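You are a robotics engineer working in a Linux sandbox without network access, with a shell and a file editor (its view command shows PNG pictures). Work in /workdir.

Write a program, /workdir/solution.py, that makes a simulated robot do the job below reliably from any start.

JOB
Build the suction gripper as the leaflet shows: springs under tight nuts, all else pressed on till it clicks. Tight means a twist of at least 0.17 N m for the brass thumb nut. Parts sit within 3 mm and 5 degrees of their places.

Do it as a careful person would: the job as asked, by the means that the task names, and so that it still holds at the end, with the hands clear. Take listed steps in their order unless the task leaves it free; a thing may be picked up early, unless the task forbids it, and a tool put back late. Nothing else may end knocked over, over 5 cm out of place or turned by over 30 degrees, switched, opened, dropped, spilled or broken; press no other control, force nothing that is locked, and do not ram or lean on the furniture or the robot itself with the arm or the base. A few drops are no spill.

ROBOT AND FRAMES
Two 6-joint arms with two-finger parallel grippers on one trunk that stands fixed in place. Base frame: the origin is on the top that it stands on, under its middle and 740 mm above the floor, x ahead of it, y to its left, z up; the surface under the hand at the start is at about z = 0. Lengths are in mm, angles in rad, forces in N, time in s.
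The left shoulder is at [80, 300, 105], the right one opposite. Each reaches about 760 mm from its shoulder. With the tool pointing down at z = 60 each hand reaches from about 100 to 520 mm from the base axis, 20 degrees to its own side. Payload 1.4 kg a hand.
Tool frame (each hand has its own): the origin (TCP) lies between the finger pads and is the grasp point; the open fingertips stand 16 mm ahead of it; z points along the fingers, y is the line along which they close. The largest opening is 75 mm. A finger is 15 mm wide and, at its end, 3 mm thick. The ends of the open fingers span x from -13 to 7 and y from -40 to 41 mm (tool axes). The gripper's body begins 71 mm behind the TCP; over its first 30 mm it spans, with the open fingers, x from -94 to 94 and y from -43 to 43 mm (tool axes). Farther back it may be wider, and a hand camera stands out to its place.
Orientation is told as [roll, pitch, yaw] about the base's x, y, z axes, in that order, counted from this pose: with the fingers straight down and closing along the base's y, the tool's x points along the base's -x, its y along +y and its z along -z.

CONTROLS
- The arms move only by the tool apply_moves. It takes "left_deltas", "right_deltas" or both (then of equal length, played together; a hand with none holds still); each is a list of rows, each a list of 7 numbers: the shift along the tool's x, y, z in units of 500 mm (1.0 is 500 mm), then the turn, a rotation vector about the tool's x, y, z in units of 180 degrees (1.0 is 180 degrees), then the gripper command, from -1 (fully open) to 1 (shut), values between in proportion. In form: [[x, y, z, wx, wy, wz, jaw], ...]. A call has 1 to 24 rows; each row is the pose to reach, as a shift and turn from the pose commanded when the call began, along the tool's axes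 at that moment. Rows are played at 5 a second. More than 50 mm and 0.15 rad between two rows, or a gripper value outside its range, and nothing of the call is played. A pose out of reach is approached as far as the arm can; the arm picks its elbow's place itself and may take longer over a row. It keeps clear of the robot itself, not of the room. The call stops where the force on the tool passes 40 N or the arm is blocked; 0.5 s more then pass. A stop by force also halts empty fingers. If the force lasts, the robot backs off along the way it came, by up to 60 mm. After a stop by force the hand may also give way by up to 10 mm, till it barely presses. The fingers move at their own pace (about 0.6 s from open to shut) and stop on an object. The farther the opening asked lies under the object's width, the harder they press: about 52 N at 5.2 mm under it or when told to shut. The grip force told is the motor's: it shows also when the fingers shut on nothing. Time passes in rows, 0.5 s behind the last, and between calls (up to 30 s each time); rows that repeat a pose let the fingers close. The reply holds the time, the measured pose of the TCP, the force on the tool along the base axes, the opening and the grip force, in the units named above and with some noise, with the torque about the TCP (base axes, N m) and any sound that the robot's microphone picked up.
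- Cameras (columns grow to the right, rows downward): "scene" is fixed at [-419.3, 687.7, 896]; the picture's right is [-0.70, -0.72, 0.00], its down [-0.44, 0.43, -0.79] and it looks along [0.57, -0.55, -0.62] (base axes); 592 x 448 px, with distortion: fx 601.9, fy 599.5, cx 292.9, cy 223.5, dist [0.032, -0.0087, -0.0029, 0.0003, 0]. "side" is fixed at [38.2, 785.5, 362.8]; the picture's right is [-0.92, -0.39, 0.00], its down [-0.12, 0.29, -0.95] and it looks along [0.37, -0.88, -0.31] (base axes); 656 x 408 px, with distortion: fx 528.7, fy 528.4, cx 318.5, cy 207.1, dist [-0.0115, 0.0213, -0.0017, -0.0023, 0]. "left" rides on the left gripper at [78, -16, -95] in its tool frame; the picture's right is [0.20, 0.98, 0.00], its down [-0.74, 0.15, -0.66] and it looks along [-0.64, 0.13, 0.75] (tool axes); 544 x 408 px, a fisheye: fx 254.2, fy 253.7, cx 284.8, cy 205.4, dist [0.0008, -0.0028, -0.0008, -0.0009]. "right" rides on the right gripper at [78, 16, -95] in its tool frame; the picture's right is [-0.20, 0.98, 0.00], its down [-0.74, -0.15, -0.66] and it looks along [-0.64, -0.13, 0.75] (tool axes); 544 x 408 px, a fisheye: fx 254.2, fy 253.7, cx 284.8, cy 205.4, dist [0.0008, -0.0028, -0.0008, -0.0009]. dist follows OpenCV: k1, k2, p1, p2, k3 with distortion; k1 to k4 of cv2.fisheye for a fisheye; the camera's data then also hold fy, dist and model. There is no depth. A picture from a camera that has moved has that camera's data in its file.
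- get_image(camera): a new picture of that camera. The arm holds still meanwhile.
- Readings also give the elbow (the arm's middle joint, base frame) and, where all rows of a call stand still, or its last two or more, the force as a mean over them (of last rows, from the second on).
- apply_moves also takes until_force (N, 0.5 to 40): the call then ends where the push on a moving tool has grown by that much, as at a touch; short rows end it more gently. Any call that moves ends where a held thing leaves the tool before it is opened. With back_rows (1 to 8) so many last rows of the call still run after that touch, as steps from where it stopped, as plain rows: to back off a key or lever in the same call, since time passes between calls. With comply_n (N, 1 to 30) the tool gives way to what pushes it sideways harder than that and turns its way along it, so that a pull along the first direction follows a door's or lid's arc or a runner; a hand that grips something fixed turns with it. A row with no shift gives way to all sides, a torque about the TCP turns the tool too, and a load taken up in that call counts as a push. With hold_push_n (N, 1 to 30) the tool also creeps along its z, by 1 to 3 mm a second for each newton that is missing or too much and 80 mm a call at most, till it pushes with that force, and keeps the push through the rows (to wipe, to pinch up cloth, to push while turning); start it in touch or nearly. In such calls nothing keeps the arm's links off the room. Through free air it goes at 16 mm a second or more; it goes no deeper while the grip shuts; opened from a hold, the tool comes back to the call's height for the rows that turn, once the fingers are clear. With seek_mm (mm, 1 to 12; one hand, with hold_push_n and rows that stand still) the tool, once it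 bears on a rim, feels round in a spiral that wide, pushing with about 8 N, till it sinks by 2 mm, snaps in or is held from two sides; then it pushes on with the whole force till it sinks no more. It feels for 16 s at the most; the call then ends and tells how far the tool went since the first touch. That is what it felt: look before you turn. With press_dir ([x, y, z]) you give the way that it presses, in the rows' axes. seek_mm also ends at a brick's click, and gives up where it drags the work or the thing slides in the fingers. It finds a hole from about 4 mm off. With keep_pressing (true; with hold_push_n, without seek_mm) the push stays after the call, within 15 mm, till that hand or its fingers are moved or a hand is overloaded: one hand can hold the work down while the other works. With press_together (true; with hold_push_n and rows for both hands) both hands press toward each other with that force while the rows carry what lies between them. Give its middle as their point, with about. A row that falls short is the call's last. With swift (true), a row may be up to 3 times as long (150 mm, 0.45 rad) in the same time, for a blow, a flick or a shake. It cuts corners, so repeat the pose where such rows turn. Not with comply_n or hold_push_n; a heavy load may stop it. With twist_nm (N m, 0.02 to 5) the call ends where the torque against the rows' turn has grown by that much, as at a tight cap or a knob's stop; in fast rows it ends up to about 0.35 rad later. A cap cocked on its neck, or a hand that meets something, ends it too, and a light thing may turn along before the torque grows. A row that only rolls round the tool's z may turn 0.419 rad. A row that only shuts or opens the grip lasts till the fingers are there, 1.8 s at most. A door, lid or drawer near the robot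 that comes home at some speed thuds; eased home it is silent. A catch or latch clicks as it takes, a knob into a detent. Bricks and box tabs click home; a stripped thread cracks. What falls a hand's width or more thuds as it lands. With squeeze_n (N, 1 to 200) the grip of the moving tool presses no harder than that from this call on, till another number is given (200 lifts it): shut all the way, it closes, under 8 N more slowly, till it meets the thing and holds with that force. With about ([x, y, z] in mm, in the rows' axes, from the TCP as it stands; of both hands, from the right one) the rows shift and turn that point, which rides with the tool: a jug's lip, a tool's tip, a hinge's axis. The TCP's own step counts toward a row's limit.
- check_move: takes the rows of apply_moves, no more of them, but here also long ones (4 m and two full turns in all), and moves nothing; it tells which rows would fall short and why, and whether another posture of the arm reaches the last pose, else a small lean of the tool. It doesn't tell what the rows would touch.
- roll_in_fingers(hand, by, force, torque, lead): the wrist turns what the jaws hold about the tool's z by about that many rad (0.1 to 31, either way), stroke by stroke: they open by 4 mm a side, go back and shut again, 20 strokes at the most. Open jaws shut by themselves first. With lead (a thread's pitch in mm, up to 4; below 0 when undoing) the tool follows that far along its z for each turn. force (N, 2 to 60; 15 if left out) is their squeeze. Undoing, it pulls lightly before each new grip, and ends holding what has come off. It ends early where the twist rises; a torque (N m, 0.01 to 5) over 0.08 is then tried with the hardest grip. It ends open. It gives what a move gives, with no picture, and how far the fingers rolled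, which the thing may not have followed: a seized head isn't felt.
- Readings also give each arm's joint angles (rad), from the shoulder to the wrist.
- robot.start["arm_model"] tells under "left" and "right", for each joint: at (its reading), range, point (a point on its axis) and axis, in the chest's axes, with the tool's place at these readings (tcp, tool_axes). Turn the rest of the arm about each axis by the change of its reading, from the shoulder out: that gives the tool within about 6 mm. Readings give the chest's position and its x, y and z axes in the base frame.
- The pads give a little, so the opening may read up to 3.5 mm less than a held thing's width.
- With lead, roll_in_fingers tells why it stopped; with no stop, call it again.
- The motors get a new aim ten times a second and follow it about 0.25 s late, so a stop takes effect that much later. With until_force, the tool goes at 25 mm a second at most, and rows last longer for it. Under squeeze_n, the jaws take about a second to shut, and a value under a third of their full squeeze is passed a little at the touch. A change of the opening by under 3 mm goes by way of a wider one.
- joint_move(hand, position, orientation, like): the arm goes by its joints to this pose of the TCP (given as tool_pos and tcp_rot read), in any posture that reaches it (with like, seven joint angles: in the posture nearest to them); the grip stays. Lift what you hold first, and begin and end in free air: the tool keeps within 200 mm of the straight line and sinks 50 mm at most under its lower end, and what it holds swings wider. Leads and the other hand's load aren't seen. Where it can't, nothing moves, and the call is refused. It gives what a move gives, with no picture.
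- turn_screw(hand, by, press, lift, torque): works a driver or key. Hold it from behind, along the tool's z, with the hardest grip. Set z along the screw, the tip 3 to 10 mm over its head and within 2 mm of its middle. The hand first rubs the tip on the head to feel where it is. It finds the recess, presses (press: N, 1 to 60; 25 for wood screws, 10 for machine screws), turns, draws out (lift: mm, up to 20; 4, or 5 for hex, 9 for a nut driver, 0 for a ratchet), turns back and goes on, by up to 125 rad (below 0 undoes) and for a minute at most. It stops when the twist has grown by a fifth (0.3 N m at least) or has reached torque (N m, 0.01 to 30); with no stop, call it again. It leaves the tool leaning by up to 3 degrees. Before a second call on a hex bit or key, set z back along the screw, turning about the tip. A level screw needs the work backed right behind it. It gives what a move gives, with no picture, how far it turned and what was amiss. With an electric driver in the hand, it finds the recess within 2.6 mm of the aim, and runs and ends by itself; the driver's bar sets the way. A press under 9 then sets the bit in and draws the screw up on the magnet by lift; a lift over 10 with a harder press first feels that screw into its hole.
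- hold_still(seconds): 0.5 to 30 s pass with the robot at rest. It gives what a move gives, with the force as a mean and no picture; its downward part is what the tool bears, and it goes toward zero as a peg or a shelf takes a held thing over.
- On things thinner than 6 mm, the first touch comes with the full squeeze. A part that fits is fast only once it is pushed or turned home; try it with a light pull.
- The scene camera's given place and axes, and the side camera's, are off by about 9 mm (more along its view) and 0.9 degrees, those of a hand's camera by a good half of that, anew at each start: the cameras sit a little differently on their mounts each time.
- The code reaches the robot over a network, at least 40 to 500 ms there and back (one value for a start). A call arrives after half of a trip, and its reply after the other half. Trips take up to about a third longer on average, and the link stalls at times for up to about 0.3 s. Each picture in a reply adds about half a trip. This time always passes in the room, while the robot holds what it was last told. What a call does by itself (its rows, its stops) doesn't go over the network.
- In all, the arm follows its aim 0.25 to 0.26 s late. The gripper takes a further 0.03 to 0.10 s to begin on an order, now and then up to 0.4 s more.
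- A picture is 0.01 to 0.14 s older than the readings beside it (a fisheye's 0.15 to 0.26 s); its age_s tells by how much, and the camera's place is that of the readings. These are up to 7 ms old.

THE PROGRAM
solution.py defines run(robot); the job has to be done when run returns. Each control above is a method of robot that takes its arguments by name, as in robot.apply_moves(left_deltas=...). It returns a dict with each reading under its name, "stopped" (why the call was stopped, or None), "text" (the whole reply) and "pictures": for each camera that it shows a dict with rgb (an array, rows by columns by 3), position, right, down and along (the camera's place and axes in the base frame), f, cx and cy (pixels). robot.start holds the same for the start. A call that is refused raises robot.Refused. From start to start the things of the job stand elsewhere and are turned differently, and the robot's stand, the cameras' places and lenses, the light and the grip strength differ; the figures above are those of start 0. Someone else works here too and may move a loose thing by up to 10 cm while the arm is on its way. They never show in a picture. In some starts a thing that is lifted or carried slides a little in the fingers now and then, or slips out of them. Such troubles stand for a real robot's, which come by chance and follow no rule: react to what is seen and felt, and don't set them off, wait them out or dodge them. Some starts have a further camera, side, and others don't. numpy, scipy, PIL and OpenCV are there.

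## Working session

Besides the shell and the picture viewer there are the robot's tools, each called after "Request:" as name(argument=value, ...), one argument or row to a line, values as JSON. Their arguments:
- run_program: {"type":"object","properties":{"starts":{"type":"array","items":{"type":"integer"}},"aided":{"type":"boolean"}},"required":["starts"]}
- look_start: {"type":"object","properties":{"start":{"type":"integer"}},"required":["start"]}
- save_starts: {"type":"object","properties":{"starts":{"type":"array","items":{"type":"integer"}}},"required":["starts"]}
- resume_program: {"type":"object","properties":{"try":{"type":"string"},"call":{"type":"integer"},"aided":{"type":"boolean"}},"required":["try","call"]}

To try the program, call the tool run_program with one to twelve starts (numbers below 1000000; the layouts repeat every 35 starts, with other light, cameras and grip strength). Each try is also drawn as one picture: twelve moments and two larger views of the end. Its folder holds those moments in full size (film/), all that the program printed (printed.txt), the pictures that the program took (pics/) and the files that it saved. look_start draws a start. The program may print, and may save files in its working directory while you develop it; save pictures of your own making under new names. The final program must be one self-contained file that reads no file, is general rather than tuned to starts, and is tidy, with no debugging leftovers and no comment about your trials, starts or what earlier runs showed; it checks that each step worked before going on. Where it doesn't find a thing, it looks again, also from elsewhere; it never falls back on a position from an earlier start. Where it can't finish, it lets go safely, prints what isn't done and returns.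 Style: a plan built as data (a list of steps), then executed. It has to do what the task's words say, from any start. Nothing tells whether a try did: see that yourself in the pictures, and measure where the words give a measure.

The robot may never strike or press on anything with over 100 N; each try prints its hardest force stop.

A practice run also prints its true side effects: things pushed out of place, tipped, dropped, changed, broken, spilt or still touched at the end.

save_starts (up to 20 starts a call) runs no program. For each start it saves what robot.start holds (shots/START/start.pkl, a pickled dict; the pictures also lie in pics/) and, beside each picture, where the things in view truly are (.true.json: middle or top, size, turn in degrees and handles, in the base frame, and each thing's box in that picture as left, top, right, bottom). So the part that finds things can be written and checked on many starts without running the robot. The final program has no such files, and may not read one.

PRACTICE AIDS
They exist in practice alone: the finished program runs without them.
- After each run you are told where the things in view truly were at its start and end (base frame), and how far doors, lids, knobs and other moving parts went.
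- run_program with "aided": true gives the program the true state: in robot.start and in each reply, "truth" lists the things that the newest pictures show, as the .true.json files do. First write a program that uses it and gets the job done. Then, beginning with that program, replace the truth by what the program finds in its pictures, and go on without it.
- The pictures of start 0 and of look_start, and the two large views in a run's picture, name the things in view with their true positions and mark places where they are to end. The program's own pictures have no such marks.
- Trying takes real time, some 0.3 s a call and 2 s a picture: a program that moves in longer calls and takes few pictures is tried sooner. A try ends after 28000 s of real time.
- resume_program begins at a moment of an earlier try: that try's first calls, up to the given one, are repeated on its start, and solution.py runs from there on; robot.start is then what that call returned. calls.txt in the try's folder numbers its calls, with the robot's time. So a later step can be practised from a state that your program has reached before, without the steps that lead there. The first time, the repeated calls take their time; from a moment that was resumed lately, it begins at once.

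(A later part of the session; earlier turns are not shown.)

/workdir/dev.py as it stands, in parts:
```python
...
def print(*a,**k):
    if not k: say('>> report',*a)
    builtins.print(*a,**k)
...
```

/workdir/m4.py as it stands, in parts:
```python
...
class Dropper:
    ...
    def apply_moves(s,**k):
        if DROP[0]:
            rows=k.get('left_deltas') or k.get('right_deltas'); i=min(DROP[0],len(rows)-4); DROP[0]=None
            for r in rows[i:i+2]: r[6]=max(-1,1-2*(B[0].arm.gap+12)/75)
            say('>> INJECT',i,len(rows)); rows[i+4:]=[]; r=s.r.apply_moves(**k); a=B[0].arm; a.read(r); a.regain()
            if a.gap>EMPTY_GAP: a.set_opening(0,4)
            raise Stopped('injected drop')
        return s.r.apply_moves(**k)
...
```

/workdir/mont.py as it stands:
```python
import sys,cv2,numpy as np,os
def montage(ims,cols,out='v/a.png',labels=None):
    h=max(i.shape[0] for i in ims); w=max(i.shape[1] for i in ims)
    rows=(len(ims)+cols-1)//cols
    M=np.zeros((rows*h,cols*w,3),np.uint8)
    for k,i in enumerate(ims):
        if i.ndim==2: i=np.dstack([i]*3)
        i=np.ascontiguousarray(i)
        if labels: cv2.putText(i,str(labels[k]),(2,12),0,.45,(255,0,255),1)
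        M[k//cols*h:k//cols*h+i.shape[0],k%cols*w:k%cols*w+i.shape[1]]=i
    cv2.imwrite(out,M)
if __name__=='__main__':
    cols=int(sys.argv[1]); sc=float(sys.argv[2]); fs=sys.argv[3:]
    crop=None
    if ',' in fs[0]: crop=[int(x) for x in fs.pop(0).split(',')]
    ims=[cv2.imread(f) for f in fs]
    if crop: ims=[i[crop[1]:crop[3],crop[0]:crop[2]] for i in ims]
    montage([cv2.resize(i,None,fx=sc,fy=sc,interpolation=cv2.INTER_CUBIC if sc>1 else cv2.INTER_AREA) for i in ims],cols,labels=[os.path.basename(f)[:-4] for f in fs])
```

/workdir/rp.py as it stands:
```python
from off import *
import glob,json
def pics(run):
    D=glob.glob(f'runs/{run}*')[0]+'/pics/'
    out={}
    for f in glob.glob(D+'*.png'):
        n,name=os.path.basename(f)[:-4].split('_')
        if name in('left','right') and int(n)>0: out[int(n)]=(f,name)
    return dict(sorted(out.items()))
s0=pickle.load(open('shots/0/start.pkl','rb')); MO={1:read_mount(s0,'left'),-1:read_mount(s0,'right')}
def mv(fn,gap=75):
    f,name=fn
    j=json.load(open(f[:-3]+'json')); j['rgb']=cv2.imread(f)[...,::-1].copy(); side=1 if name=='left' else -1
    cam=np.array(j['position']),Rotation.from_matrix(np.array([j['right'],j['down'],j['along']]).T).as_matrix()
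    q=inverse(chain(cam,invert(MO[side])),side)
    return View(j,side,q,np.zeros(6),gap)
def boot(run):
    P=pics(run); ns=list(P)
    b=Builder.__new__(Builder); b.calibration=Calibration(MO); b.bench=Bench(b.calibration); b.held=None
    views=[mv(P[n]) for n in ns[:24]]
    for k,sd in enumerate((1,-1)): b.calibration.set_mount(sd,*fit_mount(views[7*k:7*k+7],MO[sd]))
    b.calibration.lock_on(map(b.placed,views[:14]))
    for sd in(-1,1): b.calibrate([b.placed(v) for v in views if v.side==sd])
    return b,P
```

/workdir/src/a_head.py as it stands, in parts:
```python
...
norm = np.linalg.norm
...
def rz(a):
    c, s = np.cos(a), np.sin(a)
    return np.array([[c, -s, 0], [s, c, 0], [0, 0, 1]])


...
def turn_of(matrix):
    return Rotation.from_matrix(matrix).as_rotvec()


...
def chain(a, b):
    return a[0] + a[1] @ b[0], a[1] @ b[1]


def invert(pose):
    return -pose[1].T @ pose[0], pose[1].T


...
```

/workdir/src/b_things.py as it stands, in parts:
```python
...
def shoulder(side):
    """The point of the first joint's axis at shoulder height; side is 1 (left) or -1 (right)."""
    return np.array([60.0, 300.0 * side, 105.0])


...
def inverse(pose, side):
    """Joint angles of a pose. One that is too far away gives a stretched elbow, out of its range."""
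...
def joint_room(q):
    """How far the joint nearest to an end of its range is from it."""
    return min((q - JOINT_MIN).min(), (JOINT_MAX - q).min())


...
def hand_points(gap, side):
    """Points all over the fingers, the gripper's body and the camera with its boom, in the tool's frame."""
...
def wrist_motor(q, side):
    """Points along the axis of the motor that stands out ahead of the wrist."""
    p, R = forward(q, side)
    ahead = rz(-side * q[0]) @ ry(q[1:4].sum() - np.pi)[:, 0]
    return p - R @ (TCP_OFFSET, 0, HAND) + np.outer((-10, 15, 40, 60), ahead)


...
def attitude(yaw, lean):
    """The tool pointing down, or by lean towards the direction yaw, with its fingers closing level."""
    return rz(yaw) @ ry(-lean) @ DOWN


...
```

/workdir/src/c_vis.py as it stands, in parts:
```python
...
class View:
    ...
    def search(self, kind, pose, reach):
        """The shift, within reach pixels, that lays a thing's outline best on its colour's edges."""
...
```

```bash
cd /workdir && cat src/e_bench.py; grep -n "def joints" -A22 src/c_vis.py; grep -n "def tool" -A16 src/c_vis.py
```

```text
# ---------------------------------------------------------------- what is on the bench

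@dataclass(eq=False)
class Part:
    kind: Kind
    pose: tuple
    seat: tuple = None        # its place on the plate, once it is on
    fast: bool = False        # whether it is known to be home there
    sure: bool = True         # whether its attitude is beyond doubt
    seen_from: float = 1e3    # distance of the view that gave its pose
    relays: int = 0           # how often it has been set down on the way

    @property
    def middle(self):
        return self.pose[0] + self.pose[1][:, 2] * self.kind.height / 2

    @property
    def upright(self):
        return self.pose[1][2, 2] > 0.9

    @property
    def turnable(self):
        """Whether its turn on the table matters."""
        return self.kind is EJECTOR or abs(self.pose[1][2, 2]) < 0.9

    @property
    def level(self):
        """The height of what it rests on."""
        return PLATE_TOP if self.middle[2] > PLATE_TOP else 0.0

    @property
    def top(self):
        return max(post[3] for post in self.posts())

    def posts(self):
        """Upright cylinders that take it in: x, y, radius, top."""
        p, R = self.pose
        if self.kind is EJECTOR:
            body = [p + R @ (x, 0, 12) for x in (-15, 0, 15)]
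            return [(x, y, 15, z + (9 if self.seat else 14)) for x, y, z in body]
        upright = abs(R[2, 2])
        reach = max(self.kind.height / 2 - 0.6 * self.kind.radius, 0)
        top = self.middle[2] + upright * self.kind.height / 2 + np.sqrt(max(1 - upright ** 2, 0)) * self.kind.radius
        return [(*(self.middle + R[:, 2] * z)[:2], self.kind.radius, top)
                for z in ((0,) if upright > 0.95 else (-reach, 0, reach))]


class Bench:
    """The plate, the parts and whatever else the hands must keep clear of."""

    def __init__(self, calibration):
        self.calibration = calibration
        self.parts = []
        self.mirages = []       # places where a part was seen but none was
        self.mislaid = set()    # the kinds of which a part has gone missing and not been looked for
        self.upset = {}         # the kinds of which a part may have fallen over, with its likeliest axis

    def loose(self, kind=None):
        return [part for part in self.parts if part.seat is None and kind in (None, part.kind)]

    def at(self, seat):
        return next((part for part in self.parts if part.seat == seat), None)

    def missing(self):
        """The kinds of which not all parts are known."""
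        return [kind for kind, count in KIT.items() if sum(part.kind is kind for part in self.parts) < count]

    def forget(self, part):
        self.parts = [other for other in self.parts if other is not part]
        self.mislaid.add(part.kind)

    def lose(self, part, axis=0 * UP):
        """Forgets a part that may now lie in any attitude."""
        self.forget(part)
        self.upset[part.kind] = axis

    def posts(self, *skip):
        robot = [(0, 0, 58, 1000)] + [(*shoulder(side)[:2], 55, 110) for side in (1, -1)]
        studs = [(*self.calibration.on_plate((*at, 0))[0][:2], 4.5, STUD_TOP) for at in STUDS]
        return np.array(robot + studs + [post for part in self.parts if part not in skip for post in part.posts()])

    @property
    def top(self):
        """The height of the tallest thing on the table."""
        return max([STUD_TOP] + [part.top for part in self.parts])

    def gaps(self, points, posts, plate_half=PLATE_HALF):
        """How far each point is from the posts and the plate, whose top is taken as lower to allow work on it."""
        beside = np.hypot(points[:, :1] - posts[:, 0], points[:, 1:2] - posts[:, 1]) - posts[:, 2]
        local = abs(self.from_plate(points)[:, :2]) - plate_half
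        beyond = np.hypot(*np.maximum(local, 0).T) + np.minimum(local.max(1), 0)
        plate = np.maximum(beyond, points[:, 2] - PLATE_TOP + 4)
        return np.minimum(np.maximum(beside, points[:, 2:] - posts[:, 3]).min(1), plate)

    def leaflet_gaps(self, points):
        """The leaflet's board leans back somewhere behind the plate."""
        x, y, z = self.from_plate(points).T
        return np.maximum(258 + 0.3 * z - x, abs(y) - 340)

    def from_plate(self, points):
        x, y, yaw = self.calibration.x[:3]
        return (points - (x, y, 0)) @ rz(yaw)

    def plate_edge(self, p):
        """How far a point is beyond the plate's edge, and the way outward there."""
        local = self.from_plate(p)[:2]
        beyond = abs(local) - PLATE_HALF
        return beyond.max(), rz(self.calibration.x[2])[:, beyond.argmax()] * np.sign(local[beyond.argmax()])

    def off_plate(self, part):
        """A sideways shift that keeps a part clear of the plate's edge as it is lifted."""
        beyond, outward = self.plate_edge(part.middle)
        return outward * np.clip(part.kind.radius + 8 - beyond, 0, 0 if part.level else 8)

    def way_out(self, pose):
        """The level shift, along their pads, that frees fingers which reach to or under the plate's edge."""
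        tips, along = fingertips(pose), rz(bearing(pose[1][:, 1]))[:, 1]
        beyond, outward = self.plate_edge(tips)
        under = tips[2] < PLATE_BOTTOM and beyond < 14 and abs(along @ outward) > 0.6
        return along * (22 - beyond) / (along @ outward) if under else 0 * UP

    def fittings(self):
        """The plate's marks that no part covers yet, the ejector's port among them once it is on."""
        on = [part for part in self.parts if part.seat]
        marks = FITTINGS + [(PORT, (*KEY_AT, EJECTOR_TOP)) for part in on if part.fast and part.kind is EJECTOR]
        covered = [part.seat for part in on]
        covered += [(*part.seat[:2], STUD_TOP - TIP.height) for part in on if part.kind is NUT]
        return [(kind, at) for kind, at in marks if at not in covered] + [
            (part.kind, part.seat) for part in on if part.fast and part.kind in (CAP, SILENCER, NUT)]

    def screens(self, level):
        """What can hide a part at a level, or be taken for one: the plate, in tiles, and all that stands on it."""
        on_plate = self.calibration.on_plate
        tile = block(PLATE_HALF[1] / 2, PLATE_HALF[0], PLATE_BOTTOM, PLATE_TOP)
        tiles = [([tile], on_plate((*(PLATE_HALF * at), 0))) for at in product((-0.5, 0.5), (-0.75, -0.25, 0.25, 0.75))]
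        return (([(kind.solids, on_plate(at)) for kind, at in FITTINGS] if level else tiles)
                + [([lathe((4, PLATE_TOP), (4, STUD_TOP))], on_plate((*at, 0))) for at in STUDS]
                + [(part.kind.solids, part.pose) for part in self.parts if part.seat])

    def in_front(self, part, view):
        """The parts that are nearer to a camera than one of them."""
        far = norm(part.middle - view.camera[0])
        return [(other.kind.solids, other.pose) for other in self.parts if norm(other.middle - view.camera[0]) < far]

    def sightings(self, view, level):
        """Missing parts that a picture seems to show at a level."""
        rest = view.behind([(part.kind.solids, part.pose) for part in self.loose()])
        for kind in self.missing():
            attitudes = (UPRIGHT, *kind.falls) if kind in self.upset else () if level else (UPRIGHT,)
            for pixel, half_width in zip(*rest.blobs(kind.colour)):
                for R in attitudes:
                    part = Part(kind, resting(kind, level * UP, R))
                    middle = view.ground(pixel, part.middle[2])
                    place, scale = np.r_[middle[:2], level], view.focal[0] / norm(middle - view.camera[0])
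                    if scale < 0.6 or not 0.3 < half_width / scale / kind.width < 0.9 or not self.may_hold(place):
                        continue
                    reach = 2 + 0.4 * scale * max(kind.height, kind.radius)
                    part.pose, fit = max((locate(view, Part(kind, resting(kind, place, rz(yaw) @ R)), reach)
                                          for yaw in np.arange(12 if part.turnable else 1) * np.pi / 6),
                                         key=lambda found: found[1].support * (found[1].visible > 0.5))
                    if fit.visible > 0.5 and fit.support > 0.5 and (level or view.has_table_round(part)):
                        yield part
                        if part.turnable and not part.upright:
                            yield Part(kind, resting(kind, np.r_[part.middle[:2], level], rz(np.pi) @ part.pose[1]))

    def may_hold(self, p):
        """Whether a loose part can rest there."""
        if p[2] > 0:
            return self.plate_edge(p)[0] < 0
        in_foot = (abs(self.from_plate(p)[:2]) < FOOT_HALF + (2, 10)).all()
        under_arm = abs(p[0] - 60) < 45 and abs(abs(p[1]) - 300) < 110
        return self.leaflet_gaps(p) > -15 and norm(p[:2]) > 62 and not in_foot and not under_arm

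    def doubt(self, part, weight):
        """What speaks against a new sighting: few pictures, an empty grasp there, or the leaflet's drawings."""
        drawn = part.kind in self.upset and self.leaflet_gaps(part.middle) < 35
        return 0.1 / (weight + 0.1) + 0.2 * sum(norm(p - part.middle) < 12 for p in self.mirages) + 0.15 * drawn

    def judge(self, part, views):
        """How well the pictures bear a part out, and how much they count. Takes its pose from them."""
        found = []
        for view in sorted((view for view in views if view.shows(view.pixel(part.middle))),
                           key=lambda view: norm(part.middle - view.camera[0]))[:6]:
            far = norm(part.middle - view.camera[0])
            if far < 440:
                pose, fit = locate(view, part, 2 + 6 * view.focal[0] / far)
                if fit.visible > 0.5:
                    score = fit.support * (1 + 0.4 * view.marked(part.kind, pose))
                    found.append((score, fit.visible ** 2 * (300 / far) ** 2, far, pose))
        if not found:
            return 0.0, 0.0
        score, weight, far, pose = max(found, key=lambda f: f[0] ** 4 * f[1])
        if score > 0.5 and far < max(1.3 * part.seen_from, 240):
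            part.pose, part.seen_from = pose, far
        scores, weights = np.array([f[:2] for f in found]).T
        return (scores @ weights / weights.sum() + score) / 2, weights.sum()

    def update(self, views):
        """Drops the loose parts that are gone from their places and adds those that are missing."""
        clear = {level: [view.behind(self.screens(level)) for view in views] for level in (0.0, PLATE_TOP)}
        for part in self.loose():
            score, weight = self.judge(part, clear[part.level])
            if weight > 0.8 and score < 0.3:
                self.forget(part)
        new = []
        for level in clear if self.missing() else ():
            for view in clear[level]:
                for part in self.sightings(view, level):
                    if not any(other.kind is part.kind and norm(other.middle - part.middle) < 5
                               and other.pose[1][:, 2] @ part.pose[1][:, 2] > 0.97 for _, other in new):
                        score, weight = self.judge(part, clear[level])
                        likely = 0.04 * part.pose[1][:, 2] @ self.upset.get(part.kind, 0 * UP)
                        part.sure = part.kind not in self.upset or (weight > 5 and len(views) > 2)
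                        new.append((score + likely - self.doubt(part, weight), part))
        for score, part in sorted(new, key=lambda pair: -pair[0]):
            if score > 0.5 and part.kind in self.missing() and all(
                    norm((part.middle - other.middle)[:2]) > 0.45 * (part.kind.width + other.kind.width)
                    for other in self.loose()):
                self.parts.append(part)


def locate(view, part, reach):
    """Fits a resting part's place to a picture, and from close by also its height: its pose and the fit."""
    middle, back = part.middle, invert(view.camera)
    prior = np.array([*((4, 4, 2.5) if view.close else (10, 10, 1e-3)), 0.4 if part.turnable else 1e-4])
    shift = view.search(part.kind, chain(back, part.pose), reach)
    found = middle + prior[:3] * (np.linalg.pinv(slope(view.pixel, middle)[1] * prior[:3]) @ shift)

    def posed(v):
        return chain((found + v[:3], rz(v[3])), (part.pose[0] - middle, part.pose[1]))

    fit = view.fit(part.kind, lambda v: chain(back, posed(v)), np.zeros(4), prior)
    return posed(fit.values), fit


def centred(grip, kind):
    """A part's pose in the tool's frame once the closing fingers have squared it, and its width between them."""
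    p, R = grip
    middle, across = (p + R[:, 2] * kind.height / 2) * (1, 0, 1), R[1] * (1, 1, 0)
    flats = kind is EJECTOR or abs(R[1, 2]) > 0.7
    if flats:
        across = R[1] * (abs(R[1]) == abs(R[1]).max())
    R = Rotation.align_vectors([(0, 1, 0)], [R @ across])[0].as_matrix() @ R
    width = np.ptp(np.vstack(kind.solids) @ R[1]) if flats else kind.width
    return (middle - R[:, 2] * kind.height / 2, R), width


def fit_grip(view, kind, grip, starts, prior):
    """Fits a held part to a picture, by a shift along the tool's axes and a turn about the pads: grip and change."""
    def posed(v):
        return chain((PAD + v[:3], ry(v[3])), (grip[0] - PAD, grip[1]))

    fits = [view.fit(kind, lambda v: chain(invert(view.mount), posed(v)), start, prior) for start in starts]
    most = max(fit.visible for fit in fits) + 1e-9
    fit = max(fits, key=lambda fit: fit.support * np.sqrt(fit.visible / most) - 0.05 * norm(fit.values / prior))
    change = fit.values * (fit.support > 0.4 and fit.visible > 0.2)
    return posed(change), change


def first_grip(view, kind, grip):
    """Where a part is that the fingers have just closed on."""
    return fit_grip(view, kind, grip, [(x, 0, 0, 0) for x in range(-6, 7, 3)], (3, 0.5, 3, 1e-4))[0]


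def later_grip(view, kind, grip, slight):
    """Where a part is that may have slid or tipped in the fingers. A slight tip is put down to the picture."""
    starts = [(0, 0, z, tip) for z, tip in product(range(-6, 16, 3), (0, 0.3, -0.3))]
    tipped, change = fit_grip(view, kind, grip, starts, (1.2, 0.5, 4, 0.15))
    if abs(change[3]) > slight:
        return tipped
    return fit_grip(view, kind, grip, [change * (1, 1, 1, 0)], (2, 0.5, 4, 1e-4))[0]
368:    def joints(self, side, pose, slack=0.0, rounds=4):
369-        """The joint readings at which the tool truly has a pose."""
370-        asked = pose
371-        for _ in range(rounds):
372-            q = inverse(asked, side)
373-            read, true = forward(q, side), self.tool(side, q, slack)
374-            asked = pose[0] + read[0] - true[0], read[1] @ true[1].T @ pose[1]
375-        return inverse(asked, side)
376-
377-    def mount(self, side, own=None):
378-        return shifted_mount(self.mounts[side], (self.own(side) if own is None else own)[self.MOUNT])
379-
380-    def camera(self, view, own=None):
381-        return chain(self.tool(view.side, view.q, view.slack, own), self.mount(view.side, own))
382-
383-    def on_plate(self, at, plate=None):
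384-        """The pose of a place on the plate; its x runs along the key."""
385-        x, y, yaw = self.x[:3] if plate is None else plate
386-        return np.array([x, y, 0]) + rz(yaw) @ at, rz(yaw + np.pi / 2)
387-
388-    def expect(self, view, fittings):
389-        """The pixels at which a picture should show some fittings, and how they change with the filter's state."""
390-        used = np.r_[0:3, self.index(view.side)]
355:    def tool(self, side, q, slack, own=None):
356-        """The tool's true pose; slack tells, from -1 to 1, which way each joint last turned."""
357-        own = self.own(side) if own is None else own
358-        upper, fore = 1.05 * np.sin(q[1]), np.sin(q[1] + q[2] - FOREARM_BEND) + 0.3 * np.sin(q[1:4].sum())
359-        sag = own[self.SAG]
360-        bent = q + own[self.ZERO] + own[self.PLAY] * slack + (0, sag[0] * upper + sag[1] * fore, sag[2] * fore, 0, 0, 0)
361-        p, R = forward(bent, side)
362-        # Joint zeros turn the hand but leave its place at rest about right.
363-        p = p - forward(self.REST + own[self.ZERO], side)[0] + forward(self.REST, side)[0]
364-        tilt, foot = turn((*own[self.TILT], 0)), shoulder(side)
365-        local = own[self.LOCAL] * self.nearness(side, q)
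366-        return tilt @ (p - foot) + foot + own[self.SHIFT] + local[:3], turn(local[3:]) @ tilt @ R
367-
368-    def joints(self, side, pose, slack=0.0, rounds=4):
369-        """The joint readings at which the tool truly has a pose."""
370-        asked = pose
371-        for _ in range(rounds):
```

```bash
cd /workdir && sed -n '/^# -* the arms/,$p' src/b_things.py | head -150; grep -n "^# ---" src/b_things.py
cat > solution.py <<'EOF'
import numpy as np
from scipy.spatial.transform import Rotation
DOWN=np.diag([-1.,1,-1])
def run(robot):
    r=robot.start
    print(r["text"])
    R=Rotation.from_euler("xyz",r["right_tcp_rot"]).as_matrix()@DOWN
    try:
        x=robot.joint_move(hand="right",position=r["right_tool_pos"],orientation=r["right_tcp_rot"],like=r["right_joint angles"]); print("JM ok",x["text"][:300])
    except robot.Refused as e: print("JM refused",e)
    for name,d in (("still",(0,0,0)),("up",(0,0,30)),("up2",(0,0,130)),("back",(0,-30,0)),("backup",(0,-30,30)),("back2",(0,-100,100)),("x",(30,0,0))):
        try:
            print(name, robot.check_move(right_deltas=[[*(R.T@np.array(d)/500).tolist(),0,0,0,1]])["text"][:500])
        except robot.Refused as e: print(name,"refused",e)
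    x=robot.apply_moves(right_deltas=[[0,0,0,0,0,0,1]]*2); print("STILL",x["text"][:900])
    x=robot.apply_moves(right_deltas=[[*(R.T@np.array((0,-10*k,10*k))/500).tolist(),0,0,0,1] for k in (1,2,3,3)]); print("BACK",x["text"][:900])
    r=x
    try:
        x=robot.joint_move(hand="right",position=r["right_tool_pos"],orientation=r["right_tcp_rot"],like=r["right_joint angles"]); print("JM ok",x["text"][:300])
    except robot.Refused as e: print("JM refused",e)
EOF
```

```text
1:# ---------------------------------------------------------------- the kit
60:# ---------------------------------------------------------------- the arm's build
```

Request:
resume_program(
  try="038_start201",
  call=111,
)

```text
start 201: the program ran to its end; ended at 261 s after 11 calls; force stops 0; side effects: sg ejector is still touched; picture: runs/039_start201/film.png
truly, at the start (base frame, mm): spring middle [546.0, -31.0, 13.0], turned -99.0 degrees; spring middle [314.0, 222.0, 13.0], turned -113.0 degrees; spring middle [284.0, 275.0, 13.0], turned 28.0 degrees; spring middle [392.0, 385.0, 13.0], turned -77.0 degrees; vacuum ejector middle [133.0, 170.0, 16.0], turned 103.0 degrees; silencer middle [488.0, 329.0, 13.0], turned -151.0 degrees; box probe middle [441.0, 216.0, 26.0], turned -176.0 degrees; blanking cap middle [212.0, -203.0, 9.0], turned 54.0 degrees; blanking cap middle [528.0, 72.0, 9.0], turned -68.0 degrees; brass thumb nut middle [373.0, 218.0, 8.0], turned 170.0 degrees; suction cup middle [547.0, -116.0, 19.0], turned 80.0 degrees; brass thumb nut middle [185.0, 328.0, 8.0], turned 139.0 degrees; suction cup middle [455.0, 80.0, 19.0], turned 122.0 degrees; brass thumb nut middle [226.0, 40.0, 8.0], turned -93.0 degrees; suction cup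 middle [165.0, -70.0, 19.0], turned 130.0 degrees; brass thumb nut middle [442.0, 465.0, 8.0], turned -23.0 degrees
truly, at the end (base frame, mm): spring middle [546.0, -31.0, 13.0], turned -99.0 degrees; spring middle [314.0, 222.0, 13.0], turned -113.0 degrees; spring middle [284.0, 275.0, 13.0], turned 28.0 degrees; spring middle [392.0, 385.0, 13.0], turned -77.0 degrees; vacuum ejector middle [129.0, 140.0, 48.0], turned 104.0 degrees; silencer middle [488.0, 329.0, 13.0], turned -151.0 degrees; box probe middle [441.0, 216.0, 26.0], turned -176.0 degrees; blanking cap middle [390.0, 50.0, 59.0], turned 90.0 degrees; blanking cap middle [290.0, 50.0, 59.0], turned -89.0 degrees; brass thumb nut middle [373.0, 218.0, 8.0], turned 170.0 degrees; suction cup middle [547.0, -116.0, 19.0], turned 80.0 degrees; brass thumb nut middle [185.0, 328.0, 8.0], turned 139.0 degrees; suction cup middle [455.0, 80.0, 19.0], turned 122.0 degrees; brass thumb nut middle [226.0, 40.0, 8.0], turned -93.0 degrees; suction cup middle [165.0, -70.0, 19.0], turned 130.0 degrees; brass thumb nut middle [442.0, 465.0, 8.0], turned -23.0 degrees
he tool's z of: [0.873, 0.0]
chest position: [0.1, 0.1, 105.1]
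chest axes: [[1.0, 0.0, 0.0], [0.0, 1.0, 0.0], [0.0, 0.0, 1.0]]
JM refused it found no way there; nothing moved
still every row is in reach
up every row is in reach
up2 right hand would fall short: row 1 (row 1: joint 4 at its end (1 is at the shoulder); short by 75.0 mm and 0.0 rad; no clear posture reaches the last pose from here; it does with the tool turned by [0.262, 0.052, 0.035] rad about the base axes)
back every row is in reach
backup every row is in reach
back2 every row is in reach
x every row is in reach
STILL t: 257.5
left_tool_pos: [242.8, 472.1, 173.4]
left_tcp_rot: [0.031, -0.049, 0.724]
left_contact_force: [-1.2, -1.1, -1.5]
left_mean force: [-0.68, -0.51, -0.38]
left_moment: [0.02, -0.04, 0.02]
left_finger_gap: 31.7
left_finger_force: 0.0
left_joint angles: [-0.733, 0.058, 0.0, 1.566, 1.47, 1.602, -0.009]
left_elbow: [85.3, 327.8, 369.6]
right_tool_pos: [112.9, 191.2, 55.0]
right_tcp_rot: [0.125, -0.084, 0.187]
right_contact_force: [0.3, 2.9, -0.4]
right_mean force: [0.51, 2.84, -0.01]
right_moment: [-0.01, 0.01, -0.04]
right_finger_gap: 49.0
right_finger_force: 34.4
right_joint angles: [1.391, 0.869, 0.0, 0.857, 1.267, 1.602, 1.196]
right_elbow: [100.6, -80.5, 274.9]
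right joints allow a turn about the tool's z of: [0.873, 0.0]
chest position: [0.1, 0.1, 105.1]
chest axes: [[1.0, 0.0, 0.0], [0.0, 1.0, 0.0], [0.0, 0.0, 1.0]]
BACK t: 259.2
left_tool_pos: [242.9, 472.2, 173.4]
left_tcp_rot: [0.031, -0.049, 0.724]
left_contact_force: [-0.9, -0.2, -1.5]
left_moment: [0.02, -0.07, 0.0]
left_finger_gap: 31.7
left_finger_force: 0.0
left_joint angles: [-0.733, 0.058, 0.0, 1.566, 1.47, 1.602, -0.009]
left_elbow: [85.3, 327.8, 369.6]
right_tool_pos: [110.7, 162.4, 86.8]
right_tcp_rot: [0.133, -0.087, 0.195]
right_contact_force: [0.9, 2.8, 0.4]
right_moment: [0.01, 0.02, -0.05]
right_finger_gap: 49.0
right_finger_force: 33.2
right_joint angles: [1.386, 0.707, 0.0, 1.016, 1.262, 1.602, 1.182]
right_elbow: [96.2, -111.9, 304.1]
right joints allow a turn about the tool's z of: [0.873, -3.316]
chest position: [0.1, 0.1, 105.1]
chest axes: [[1.0, 0.0, 0.0], [0.0, 1.0, 0.0], [0.0, 0.0, 1.0]]
JM ok t: 260.3
left_tool_pos: [242.9, 472.2, 173.4]
left_tcp_rot: [0.031, -0.049, 0.724]
left_contact_force: [-0.5, -0.3, -0.8]
left_moment: [0.02, -0.04, 0.02]
left_finger_gap: 31.7
left_finger_force: 0.1
left_joint angles: [-0.733, 0.059, 0.0, 1.566, 1.47, 1.602, -0.009]
left_elbow: [85.3, 327.8, 369.6]
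```

```bash
cd /workdir && cp sol_038.py solution.py; ls runs | tail -3
```

```text
038_start208
038_start209
039_start201
```

```bash
cd /workdir && head -30 runs/039_start201/printed.txt | cut -c1-500 | grep -v "^left_"; sed -n '60,$p' src/b_things.py; grep -rh "out of reach" runs/*/out.txt 2>/dev/null | cut -c1-260 | sort | uniq -c | sort -rn | head -20; grep -rl "out of reach" runs/*/printed.txt
```

```text
t: 252.1
right_tool_pos: [112.9, 190.5, 54.4]
right_tcp_rot: [0.122, -0.08, 0.183]
right_contact_force: [0.1, 4.3, 0.6]
right_moment: [-0.03, 0.01, -0.01]
right_finger_gap: 70.2
right_finger_force: 0.1
right_joint angles: [1.391, 0.871, 0.0, 0.855, 1.272, 1.602, 1.201]
right_elbow: [100.6, -80.5, 274.9]
right hand out of reach, approached as far as the arm can: row 4 (row 4: the arm would meet the robot's body; short by 3.0 mm and 0.0 rad)
right joints allow a turn about the tool's z of: [0.873, 0.0]
chest position: [0.1, 0.1, 105.1]
chest axes: [[1.0, 0.0, 0.0], [0.0, 1.0, 0.0], [0.0, 0.0, 1.0]]
JM refused it found no way there; nothing moved
still every row is in reach
up every row is in reach
up2 right hand would fall short: row 1 (row 1: joint 4 at its end (1 is at the shoulder); short by 75.0 mm and 0.0 rad; no clear posture reaches the last pose from here; it does with the tool turned by [0.262, 0.052, 0.035] rad about the base axes)
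back every row is in reach
backup every row is in reach
back2 every row is in reach
x every row is in reach
STILL t: 257.5
# ---------------------------------------------------------------- the arm's build

DOWN = np.diag([-1.0, 1.0, -1.0])
JOINT_MIN = np.array([-2.583, -1.536, 0.38, -1.536, 0.035, -2.059])
JOINT_MAX = np.array([3.019, 2.059, 3.054, 1.536, 3.107, 2.059])
UPPER_ARM, FOREARM, FOREARM_BEND = 264.07, np.hypot(245, 60), np.arctan2(60, 245)
WRIST, HAND, TCP_OFFSET, MOTOR_RADIUS = 74.0, 166.27, 44.0, 32.0
FULL_GAP, EMPTY_GAP, FINGER_END = 75.0, 9.5, 16.0
# Sections through a finger: z, front x, back x, and y of the inner, outer front and outer back edge.
FINGER = np.array([(16, 5.9, -6.1, 0.0, 2.8, 2.0), (-10.5, 5.8, -29.3, 0.75, 7.5, 4.0),
                   (-45, 6.0, -61.3, 3.2, 21.6, 6.0), (-62, 6.0, -77.0, 4.4, 24.0, 22.0)])


def shoulder(side):
    """The point of the first joint's axis at shoulder height; side is 1 (left) or -1 (right)."""
    return np.array([60.0, 300.0 * side, 105.0])


def forward(q, side):
    R = rz(-side * q[0])
    p = shoulder(side) + 20 * R[:, 0]
    R = R @ ry(q[1])
    p = p + UPPER_ARM * R[:, 2]
    R = R @ ry(q[2] - np.pi / 2)
    p = p + R @ (245, 0, 60)
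    R = R @ ry(q[3] - np.pi / 2)
    p = p - WRIST * R[:, 2]
    R = R @ rx(side * (q[4] - np.pi / 2)) @ rz(side * q[5])
    return p + R @ (-TCP_OFFSET, 0, -HAND), R @ DOWN


def inverse(pose, side):
    """Joint angles of a pose. One that is too far away gives a stretched elbow, out of its range."""
    p, R = pose
    w = p - TCP_OFFSET * R[:, 0] - HAND * R[:, 2] - shoulder(side)
    azimuth = np.arctan2(w[1], w[0])
    M = rz(-azimuth) @ R @ DOWN
    pitch, roll, spin = np.arctan2(M[0, 2], M[2, 2]), -np.arcsin(M[1, 2]), np.arctan2(M[1, 0], M[1, 1])
    r = np.hypot(w[0], w[1]) - 20 + WRIST * np.sin(pitch)
    z = w[2] + WRIST * np.cos(pitch)
    bend = np.arccos(min(1, max(-1, (r * r + z * z - UPPER_ARM ** 2 - FOREARM ** 2) / (2 * UPPER_ARM * FOREARM))))
    upper = np.arctan2(r, z) - np.arctan2(FOREARM * np.sin(bend), UPPER_ARM + FOREARM * np.cos(bend))
    elbow = bend + FOREARM_BEND
    return np.array([-side * azimuth, upper, elbow, pitch - upper - elbow + np.pi,
                     side * roll + np.pi / 2, side * spin])


def joint_room(q):
    """How far the joint nearest to an end of its range is from it."""
    return min((q - JOINT_MIN).min(), (JOINT_MAX - q).min())


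def fingertips(pose):
    return pose[0] + FINGER_END * pose[1][:, 2]


def finger_solids(gap, side):
    rings = [np.array([(front, inner, z), (front, outer, z), (back, rear, z), (back, inner, z)])
             for z, front, back, inner, outer, rear in FINGER]
    return [(np.vstack(pair) + (0, gap / 2, 0)) * (1, side, 1) for pair in zip(rings, rings[1:])]


@cache
def hand_points(gap, side):
    """Points all over the fingers, the gripper's body and the camera with its boom, in the tool's frame."""
    points = []
    for z in np.r_[16:-30:-6, -32:-63:-10]:
        front, back, inner, outer, rear = (np.interp(-z, -FINGER[:, 0], column) for column in FINGER.T[1:])
        for share in np.linspace(0, 1, int((front - back) / 12) + 2):
            points += [(front + share * (back - front), way * (gap / 2 + y), z)
                       for way in (1, -1) for y in (inner, outer + share * (rear - outer))]
    points += product(np.linspace(-94, 6, 8), np.linspace(-48, 48, 7), (-68,))
    points += product((-94, -44, 6), np.linspace(-48, 48, 5), (-110, -160))
    points += product((24, 43, 62, 78, 94), np.array([-16, 0, 16]) - 16 * side, (-78, -112))
    return np.array(points, float)


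def wrist_motor(q, side):
    """Points along the axis of the motor that stands out ahead of the wrist."""
    p, R = forward(q, side)
    ahead = rz(-side * q[0]) @ ry(q[1:4].sum() - np.pi)[:, 0]
    return p - R @ (TCP_OFFSET, 0, HAND) + np.outer((-10, 15, 40, 60), ahead)


def body_room(q, side, gap):
    """How far the hand is from its own arm's base and upper arm."""
    p, R = forward(q, side)
    points = (hand_points(gap, side) @ R.T + p - shoulder(side)) @ rz(-side * q[0])
    base = np.hypot(np.hypot(points[:, 0], points[:, 1]), np.maximum(points[:, 2], 0)) - 72
    points = (points - (20, 0, 0)) @ ry(q[1])
    link = np.hypot(np.hypot(points[:, 0], points[:, 1]), np.minimum(points[:, 2], 0)) - 60
    return min(base.min(), link.min())


def attitude(yaw, lean):
    """The tool pointing down, or by lean towards the direction yaw, with its fingers closing level."""
    return rz(yaw) @ ry(-lean) @ DOWN


def resting(kind, place, R):
    """The pose of a part that has an attitude, its middle over a place, and its lowest point at that height."""
    middle = R[:, 2] * kind.height / 2
    return place - (*middle[:2], (np.vstack(kind.solids) @ R[2]).min()), R


def heading(side, p):
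    return bearing(p[:2] - shoulder(side)[:2])


def distance(side, p):
    return norm(p[:2] - shoulder(side)[:2])


def slope(function, x, step=1e-4):
    """Value and Jacobian of a function."""
    value = function(x)
    return value, np.array([(function(x + step * e) - value) / step for e in np.eye(len(x))]).T


     10 >> report Trying again, as the left arm was stopped: a pose was out of reach.
      6 >> report Trying again, as the right arm was stopped: a pose was out of reach.
      1 >> report the right arm was stopped: a pose was out of reach 1652s cpu 26
      1 >> report the left arm was stopped: a pose was out of reach 550s cpu 12
      1 >> report the left arm was stopped: a pose was out of reach 540s cpu 11
      1    settle2 r 49.0 p [ 268.5 -162.9  129.9] lag [ 250  154 -264 -115  227 -152] F [1.  1.1 0.2] M [0.06, -0.01, -0.01] gap 0.0 40.6  ['right hand out of reach, approached as far as the arm can: row 7 (row 7: joint 4 at its end (1 is at the shoulder); short by 3
      1    settle2 r 36.5 p [ 211.3 -236.9   53. ] lag [   68   574   680 -1048    -1    -1] F [ 0.2  1.3 -0.3] M [-0.05, 0.01, 0.02] gap 40.3 0.1  ["right hand out of reach, approached as far as the arm can: row 1 (row 1: the arm would meet the robot's body; short by
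      1    settle2 r 35.6 p [ 211.3 -236.9   53. ] lag [  61  504  624 -921   -2   -2] F [0.  0.9 0.3] M [-0.02, 0.03, -0.01] gap 40.3 0.0  ["right hand out of reach, approached as far as the arm can: row 1 (row 1: the arm would meet the robot's body; short by 30.0 mm
      1    settle2 r 34.7 p [ 211.4 -237.    53.1] lag [  53  433  539 -795   -3   -2] F [0.2 1.5 0.9] M [-0.01, 0.04, -0.01] gap 40.3 0.1  ["right hand out of reach, approached as far as the arm can: row 1 (row 1: the arm would meet the robot's body; short by 29.0 mm
      1    settle2 r 33.8 p [ 211.4 -236.9   53.1] lag [  45  363  453 -669   -4   -4] F [ 0.8 -0.2  0.5] M [-0.01, 0.01, -0.01] gap 40.3 0.1  ["right hand out of reach, approached as far as the arm can: row 1 (row 1: the arm would meet the robot's body; short by 30.0
      1    settle2 r 32.9 p [ 211.6 -236.9   53.2] lag [  36  292  367 -543   -5   -2] F [0.2 0.  1. ] M [-0.01, 0.01, -0.04] gap 40.3 0.1  ["right hand out of reach, approached as far as the arm can: row 1 (row 1: the arm would meet the robot's body; short by 30.0 mm
      1    settle2 r 32.0 p [ 211.6 -236.9   53.2] lag [  28  222  281 -416   -7   -4] F [-0.1  0.2  0.2] M [-0.03, 0.04, -0.01] gap 40.3 0.1  ["right hand out of reach, approached as far as the arm can: row 1 (row 1: the arm would meet the robot's body; short by 31.0
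      1    settle2 r 31.1 p [ 211.7 -236.9   53.3] lag [  19  152  194 -290  -11   -5] F [0.6 0.3 1.8] M [-0.03, 0.01, -0.03] gap 40.3 0.0  ["right hand out of reach, approached as far as the arm can: row 1 (row 1: the arm would meet the robot's body; short by 30.0 mm
      1    regain l 870.8 p [209.2 139.9  99.9] lag [0 0 0 0 0 0] F [-0.8 -0.4  0.8] M [0.05, 0.05, 0.0] gap 36.1 0.0  ["left hand out of reach, approached as far as the arm can: row 13 (row 13: the arm would meet the robot's body; short by 27.0 mm and 0.035 rad)"]
      1    follow9 r 44.6 p [ 271.  -225.3  133.8] lag [ 497  157 -235 -343   16   -7] F [ 0.2  0.2 -0.2] M [-0.02, -0.03, 0.02] gap 0.0 40.3  ['right hand out of reach, approached as far as the arm can: row 1 (row 1: joint 4 at its end (1 is at the shoulder); short b
      1    follow7 r 43.7 p [ 268.2 -220.1  133.3] lag [ 474  202 -441 -102   23   20] F [-2.3  0.  -2.1] M [-0.02, 0.0, 0.03] gap 0.0 40.0  ['right hand out of reach, approached as far as the arm can: row 1 (row 1: joint 4 at its end (1 is at the shoulder); short by 
      1    follow4 r 42.8 p [ 263.1 -222.4  137.6] lag [  48 -419  239  -83   28   22] F [-0.9 -0.5 -0.7] M [0.04, -0.05, 0.01] gap 0.0 39.8  ['right hand out of reach, approached as far as the arm can: row 1 (row 1: joint 4 at its end (1 is at the shoulder); short by
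      1    follow4 r 30.2 p [ 211.6 -236.8   53.3] lag [  11   82  107 -163  -15   -9] F [1.5 2.  0.5] M [-0.04, 0.01, -0.04] gap 40.3 0.1  ["right hand out of reach, approached as far as the arm can: row 1 (row 1: the arm would meet the robot's body; short by 14.0 mm
      1    follow3 r 41.6 p [ 266.7 -220.1  136.3] lag [  46 -427  587 -410   25   22] F [-1.5 -0.8  0.5] M [0.02, -0.03, 0.04] gap 0.0 40.6  ['right hand out of reach, approached as far as the arm can: row 4 (row 4: joint 4 at its end (1 is at the shoulder); short by
      1    follow14 r 128.5 p [ 19.2 -54.2 116.6] lag [ -426   791 -1035   456   768 -2148] F [1.8 0.2 1.3] M [-0.04, 0.01, 0.03] gap 0.0 39.8  ['right hand out of reach, approached as far as the arm can: row 4 (row 4: joint 6 at its end (1 is at the shoulder); short 
runs/003_start0/printed.txt
runs/004_start0/printed.txt
runs/025_start3/printed.txt
runs/025_start6/printed.txt
runs/028_start13/printed.txt
runs/029_start19/printed.txt
runs/029_start26/printed.txt
runs/030_start31/printed.txt
runs/033_start166/printed.txt
runs/034_start5/printed.txt
runs/036_start25/printed.txt
runs/037_start167/printed.txt
runs/038_start201/printed.txt
runs/039_start201/printed.txt
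```

```bash
cd /workdir && cat off.py; cat t47.py; cat devplates.py | cut -c1-600; ls runs | grep -E "start(26|166|61|96|131)$"; for r in $(ls -d runs/03*start26 runs/03*start166); do echo $r; tail -5 $r/printed.txt | cut -c1-200; done; ls t*.py | tr '\n' ' '; grep -l "planner\|Planner" t*.py
```

```text
import os,pickle,time,sys
exec(''.join(open('src/'+f).read() for f in sorted(os.listdir('src'))))
import lay,devplates
from mont import montage
np.set_printoptions(precision=2,suppress=True,linewidth=220)
def load(run,st,nm=6):
    s0=pickle.load(open(f'shots/{st}/start.pkl','rb')); cal=Calibration({1:read_mount(s0,'left'),-1:read_mount(s0,'right')}); V=[]
    for e in pickle.load(open(f'runs/{run}/views.pkl','rb')):
        v=View(e['pic'],e['side'],e['q'],e['slack'],e['gap']); v.tag=e['tag']; v.truth=e['truth']; V.append(v)
    for sg in(1,-1):
        vs=[v for v in V if v.side==sg and v.gap>74][:nm]
        if vs: cal.set_mount(sg,*fit_mount(vs,cal.mounts[sg]))
    cal.x[:2]=devplates.devplate(lay.things(st)); cal.P[:3,:3]=np.diag([.01,.01,1e-8])
    for v in V: v.prepare(cal.mount(v.side)); v.camera=cal.camera(v)
    return cal,V
def crop(v,px,outl=(),half=30,sc=4,img=None):
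    o=np.round(px).astype(int)-half; im=cv2.warpAffine(v.rgb[...,::-1] if img is None else img,np.array([[sc,0,-1.*sc*o[0]],[0,sc,-1.*sc*o[1]]]),(2*half*sc,)*2,flags=cv2.INTER_CUBIC)
    if im.ndim==2: im=np.dstack([im]*3)
    for w in outl: cv2.circle(im,tuple(np.round((w-o)*sc).astype(int)),1,(255,0,255),-1)
    return im
def load2(run):
    import glob
    V=[]
    for n,e in enumerate(pickle.load(open(glob.glob(f'runs/{run}*/views.pkl')[0],'rb'))):
        if 'camera' not in e: continue
        pic=dict(e['pic']); pic['rgb']=cv2.imdecode(pic['rgb'],1)
        v=View(pic,e['side'],e['q'],e['slack'],e['gap']); v.e=e; v.n=n; v.tag=e['tag']; v.truth=e['truth']; v.camera=e['camera']; v.mount=e['mount']; V.append(v)
    return V
class FakeCal:
    def __init__(s,pl): s.x=np.array(pl)
    on_plate=Calibration.on_plate
def mkview(e):
    pic=dict(e['pic']); pic['rgb']=cv2.imdecode(pic['rgb'],1)
    v=View(pic,e['side'],e['q'],e['slack'],e['gap']); v.camera=e['camera']; v.prepare(e['mount']); v.e=e; return v
KN={k.name:k for k in KIT}
from rp import *
for d in sorted(glob.glob('runs/'+sys.argv[1]+'*')):
    P={}
    for f in glob.glob(d+'/pics/*.png'):
        n,name=os.path.basename(f)[:-4].split('_')
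        if name in('left','right') and int(n)>0: P[int(n)]=(f,name)
    P=dict(sorted(P.items())); ns=list(P); k=''.join(P[n][1][0] for n in ns).index('rrrrrlllll',14); views=[mv(P[n]) for n in ns[:k+10]]
    b=Builder.__new__(Builder); b.calibration=cal=Calibration(MO); b.bench=Bench(cal); b.held=None
    for j,sd in enumerate((1,-1)): cal.set_mount(sd,*fit_mount(views[7*j:7*j+7],MO[sd]))
    cal.lock_on(list(map(b.placed,views))[:k])
    for sd in(-1,1): assert b.calibrate([b.placed(v) for v in views if v.side==sd])
    b.bench.update([b.placed(v) for v in views])
    st=int(d.split('start')[1]); T=lay.things(st%35)
    err=[min([999]+[norm((p.middle-t['centre'])[:2]) for p in b.bench.parts if p.kind.name==t['name']]) for t in T if t['name'] in KN]
    print(st,len(b.bench.parts),'%.0f'%max(err),end=' | ',flush=True)
PLATES={(267, 346): (340, -50), (320, 276): (340, -50), (400, 302): (340, -50), (439, 155): (340, 50), (507, -246): (340, -250), (439, -8): (290, 0), (300, 405): (340, 50), (217, 140): (290, -100), (451, -221): (340, -250), (185, 418): (340, 50), (384, 25): (340, -150), (272, 550): (340, 150), (462, 134): (340, -50), (419, 7): (290, -50), (212, 128): (290, 0), (270, 161): (290, -100), (462, 41): (340, 50), (447, 21): (340, -100), (420, 236): (340, 50), (549, 56): (340, 50), (299, 386): (340, 50), (569, 367): (340, 50), (275, 336): (290, 0), (461, -252): (340, -150), (460, 45): (340, -150), (20
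def devplate(truth):
    c=[t for t in truth if 'ejec' in t['name']][0]['centre']
    return PLATES[min(PLATES,key=lambda k:abs(k[0]-c[0])+abs(k[1]-c[1]))]
029_start26
033_start166
runs/033_start166
Trying again, as the right arm was stopped: a pose was out of reach.
Trying again, as the right arm was stopped: a pose was out of reach.
Trying again, as the suction cup is no longer where it was.
The gripper is built.
t1.py t10.py t11.py t12.py t13.py t14.py t2.py t20.py t21.py t22.py t23.py t24.py t25.py t26.py t27.py t28.py t29.py t3.py t30.py t31.py t32.py t33.py t34.py t35.py t36.py t37.py t38.py t39.py t4.py t40.py t41.py t42.py t43.py t44.py t45.py t46.py t47.py t48.py t49.py t5.py t50.py t51.py t52.py t53.py t54.py t55.py t56.py t57.py t58.py t59.py t6.py t60.py t61.py t7.py t8.py t9.py t14.py
t32.py
t42.pyls: cannot access 'runs/03*start26': No such file or directory
```

```bash
cd /workdir && cat t32.py; cat lay.py | head -30
cat src/a_head.py src/b_things.py > solution.py; cat >> solution.py <<'EOF'
import re
def rd(r): return np.array(r["right_tool_pos"]), Rotation.from_euler("xyz", r["right_tcp_rot"]).as_matrix() @ DOWN
def run(robot):
    r=robot.start; R=rd(r)[1]
    r=robot.apply_moves(right_deltas=[[*(R.T@np.array((5*k,-30*k,25*k))/500).tolist(),0,0,0,-1] for k in (0.3,1,2,3,4,4)])
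    r=robot.joint_move(hand="right",position=r["right_tool_pos"],orientation=r["right_tcp_rot"],like=r["right_joint angles"])
    back=invert(rd(r)); rng=np.random.default_rng(0); n=0
    for _ in range(3000):
        az=rng.uniform(-1.7,-0.5); yaw=rng.uniform(-0.6,3.4); lean=rng.uniform(0,0.6); z=rng.uniform(35,70)
        poses=[(shoulder(1)*(1,1,0)+rz(az)@(d,0,z),attitude(yaw,lean)) for d in np.linspace(250,66,24)]
        if min(joint_room(inverse(p,-1)) for p in poses[:17])<0.03: continue
        rows=[[*(p/500).tolist(),*(turn_of(R)/np.pi).tolist(),-1] for p,R in (chain(back,x) for x in poses)]
        t=robot.check_move(right_deltas=rows)["text"]
        m=re.search(r"\(row (\d+): ([^;]*);",t)
        if m:
            k=int(m[1])-1; p,R=poses[k]; pts=hand_points(75.,-1)@R.T+p; d=norm((pts-shoulder(1))[:,:2],axis=1); i=d.argmin()
            wm=norm((wrist_motor(inverse(poses[k],-1),-1)-shoulder(1))[:,:2],axis=1).min()-32
            print("%.1f %.1f %.1f k%d d%.0f z%.0f wm%.0f mast%.0f"%(az,yaw,lean,k,d[i],pts[i,2],wm,norm(pts[:,:2],axis=1).min()),m[2][-8:])
        n+=1
        if n>=40: break
EOF
```

```text
from rp import *
b,P=boot('035_start192'); bench=b.bench
print(b.calibration.x[:3])
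for s in leaflet_steps(bench):
    if not(s.kind is CUP and s.seat[:2]==(45,-85)): bench.parts.append(Part(s.kind,b.calibration.on_plate(s.seat),s.seat,True))
bench.upset[CUP]=UP
G=[[1055,1058,1061,1063,1065],[1071],[1075,1078,1080,1082,1085],[1089,1091,1093,1095,1097],[1102],[1105,1107,1109,1111,1113],[1119],[1123,1126,1129,1131,1133],[1138,1140,1142,1144,1146],[1151],[1155,1157,1159,1161,1163],[1166],[1173]]
ims=[]
for g in G:
    V=[b.take_in(mv(P[n],75 if len(g)>1 else 55)) for n in g]
    old=bench.loose()
    if len(g)==1 and old:
        v=V[0]; p=old[0]
        ims.append(crop(v,v.pixel(p.middle),v.outline(CUP.solids,chain(invert(v.camera),p.pose))[1],half=75,sc=2))
        for reach in (2+6*254/norm(p.middle-v.camera[0]),50):
            pose,fit=locate(v,p,reach); print('   reach',round(reach),pose[0]-p.pose[0],round(fit.support,2),round(fit.visible,2))
        ims.append(crop(v,v.pixel(p.middle),v.outline(CUP.solids,chain(invert(v.camera),pose))[1],half=75,sc=2))
    else:
        for p in old: bench.forget(p)
    bench.update(V)
    print(g,V[0].side,[(p in old,p.middle,p.pose[1][:,2],p.sure,round(p.seen_from)) for p in bench.loose()])
montage(ims,4)
class A:
    def __init__(s,side): s.side=side; s.calibration=b.calibration; s.slack=0.; s.name=side
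    joints=Arm.joints
pl=Planner(bench,[A(1),A(-1)]); st=[s for s in leaflet_steps(bench) if not bench.at(s.seat)][0]
t=time.time(); c=pl.choose(st); print(c.arm.side,c.cost,c.grasp[0],np.arcsin(-c.grasp[1][2,0]),c.opening,c.goal[0],c.goal[1][:,2],time.time()-t)
import json,glob,pickle,numpy as np,cv2
def things(i):
    out={}
    for f in glob.glob(f'shots/{i}/pics/*.true.json'):
        d=json.load(open(f))
        for t in d['things']:
            out[(t['name'],tuple(t.get('centre',t.get('top',[0]))))]=t
        extra=[k for k in d if k not in('things','time_s')]
        if extra: print(extra)
    return list(out.values())
if __name__=='__main__':
    col={'spring':(0,0,0),'vacuum ejector':(255,0,0),'silencer':(0,140,255),'box probe':(0,220,220),'blanking cap':(0,0,255),'brass thumb nut':(30,90,130),'suction cup':(0,160,0)}
    im=np.full((800,1400,3),255,np.uint8)
    for i in range(35):
        T=things(i)
        P=np.array([t['centre'][:2] for t in T]); D=np.linalg.norm(P[:,None]-P[None],axis=2)+np.eye(len(P))*1e3
        s=pickle.load(open(f'shots/{i}/start.pkl','rb'))
        print(i,len(T),set(t['name'] for t in T)-set(col),'mind',D.min().round(),[t['yaw'] for t in T if 'ejec' in t['name']],max(t['tilt'] for t in T),list(s['pictures']),s['left_tool_pos'],s['pictures']['left']['f'],s['pictures']['left']['cx'],s['pictures']['left']['cy'],s['pictures']['left']['rgb'].shape, s['chest position'])
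        for t in T:
            x,y,z=t['centre']; cv2.circle(im,(int(700-y),int(750-x)),5,col.get(t['name'],(255,0,255)),-1)
    for x in range(0,701,100): cv2.line(im,(0,750-x),(1400,750-x),(200,200,200)); cv2.putText(im,str(x),(0,750-x),0,.5,(0,0,0))
    for y in range(-600,601,100): cv2.line(im,(700-y,0),(700-y,800),(200,200,200)); cv2.putText(im,str(y),(700-y,790),0,.5,(0,0,0))
    cv2.imwrite('v/a.png',im)
```

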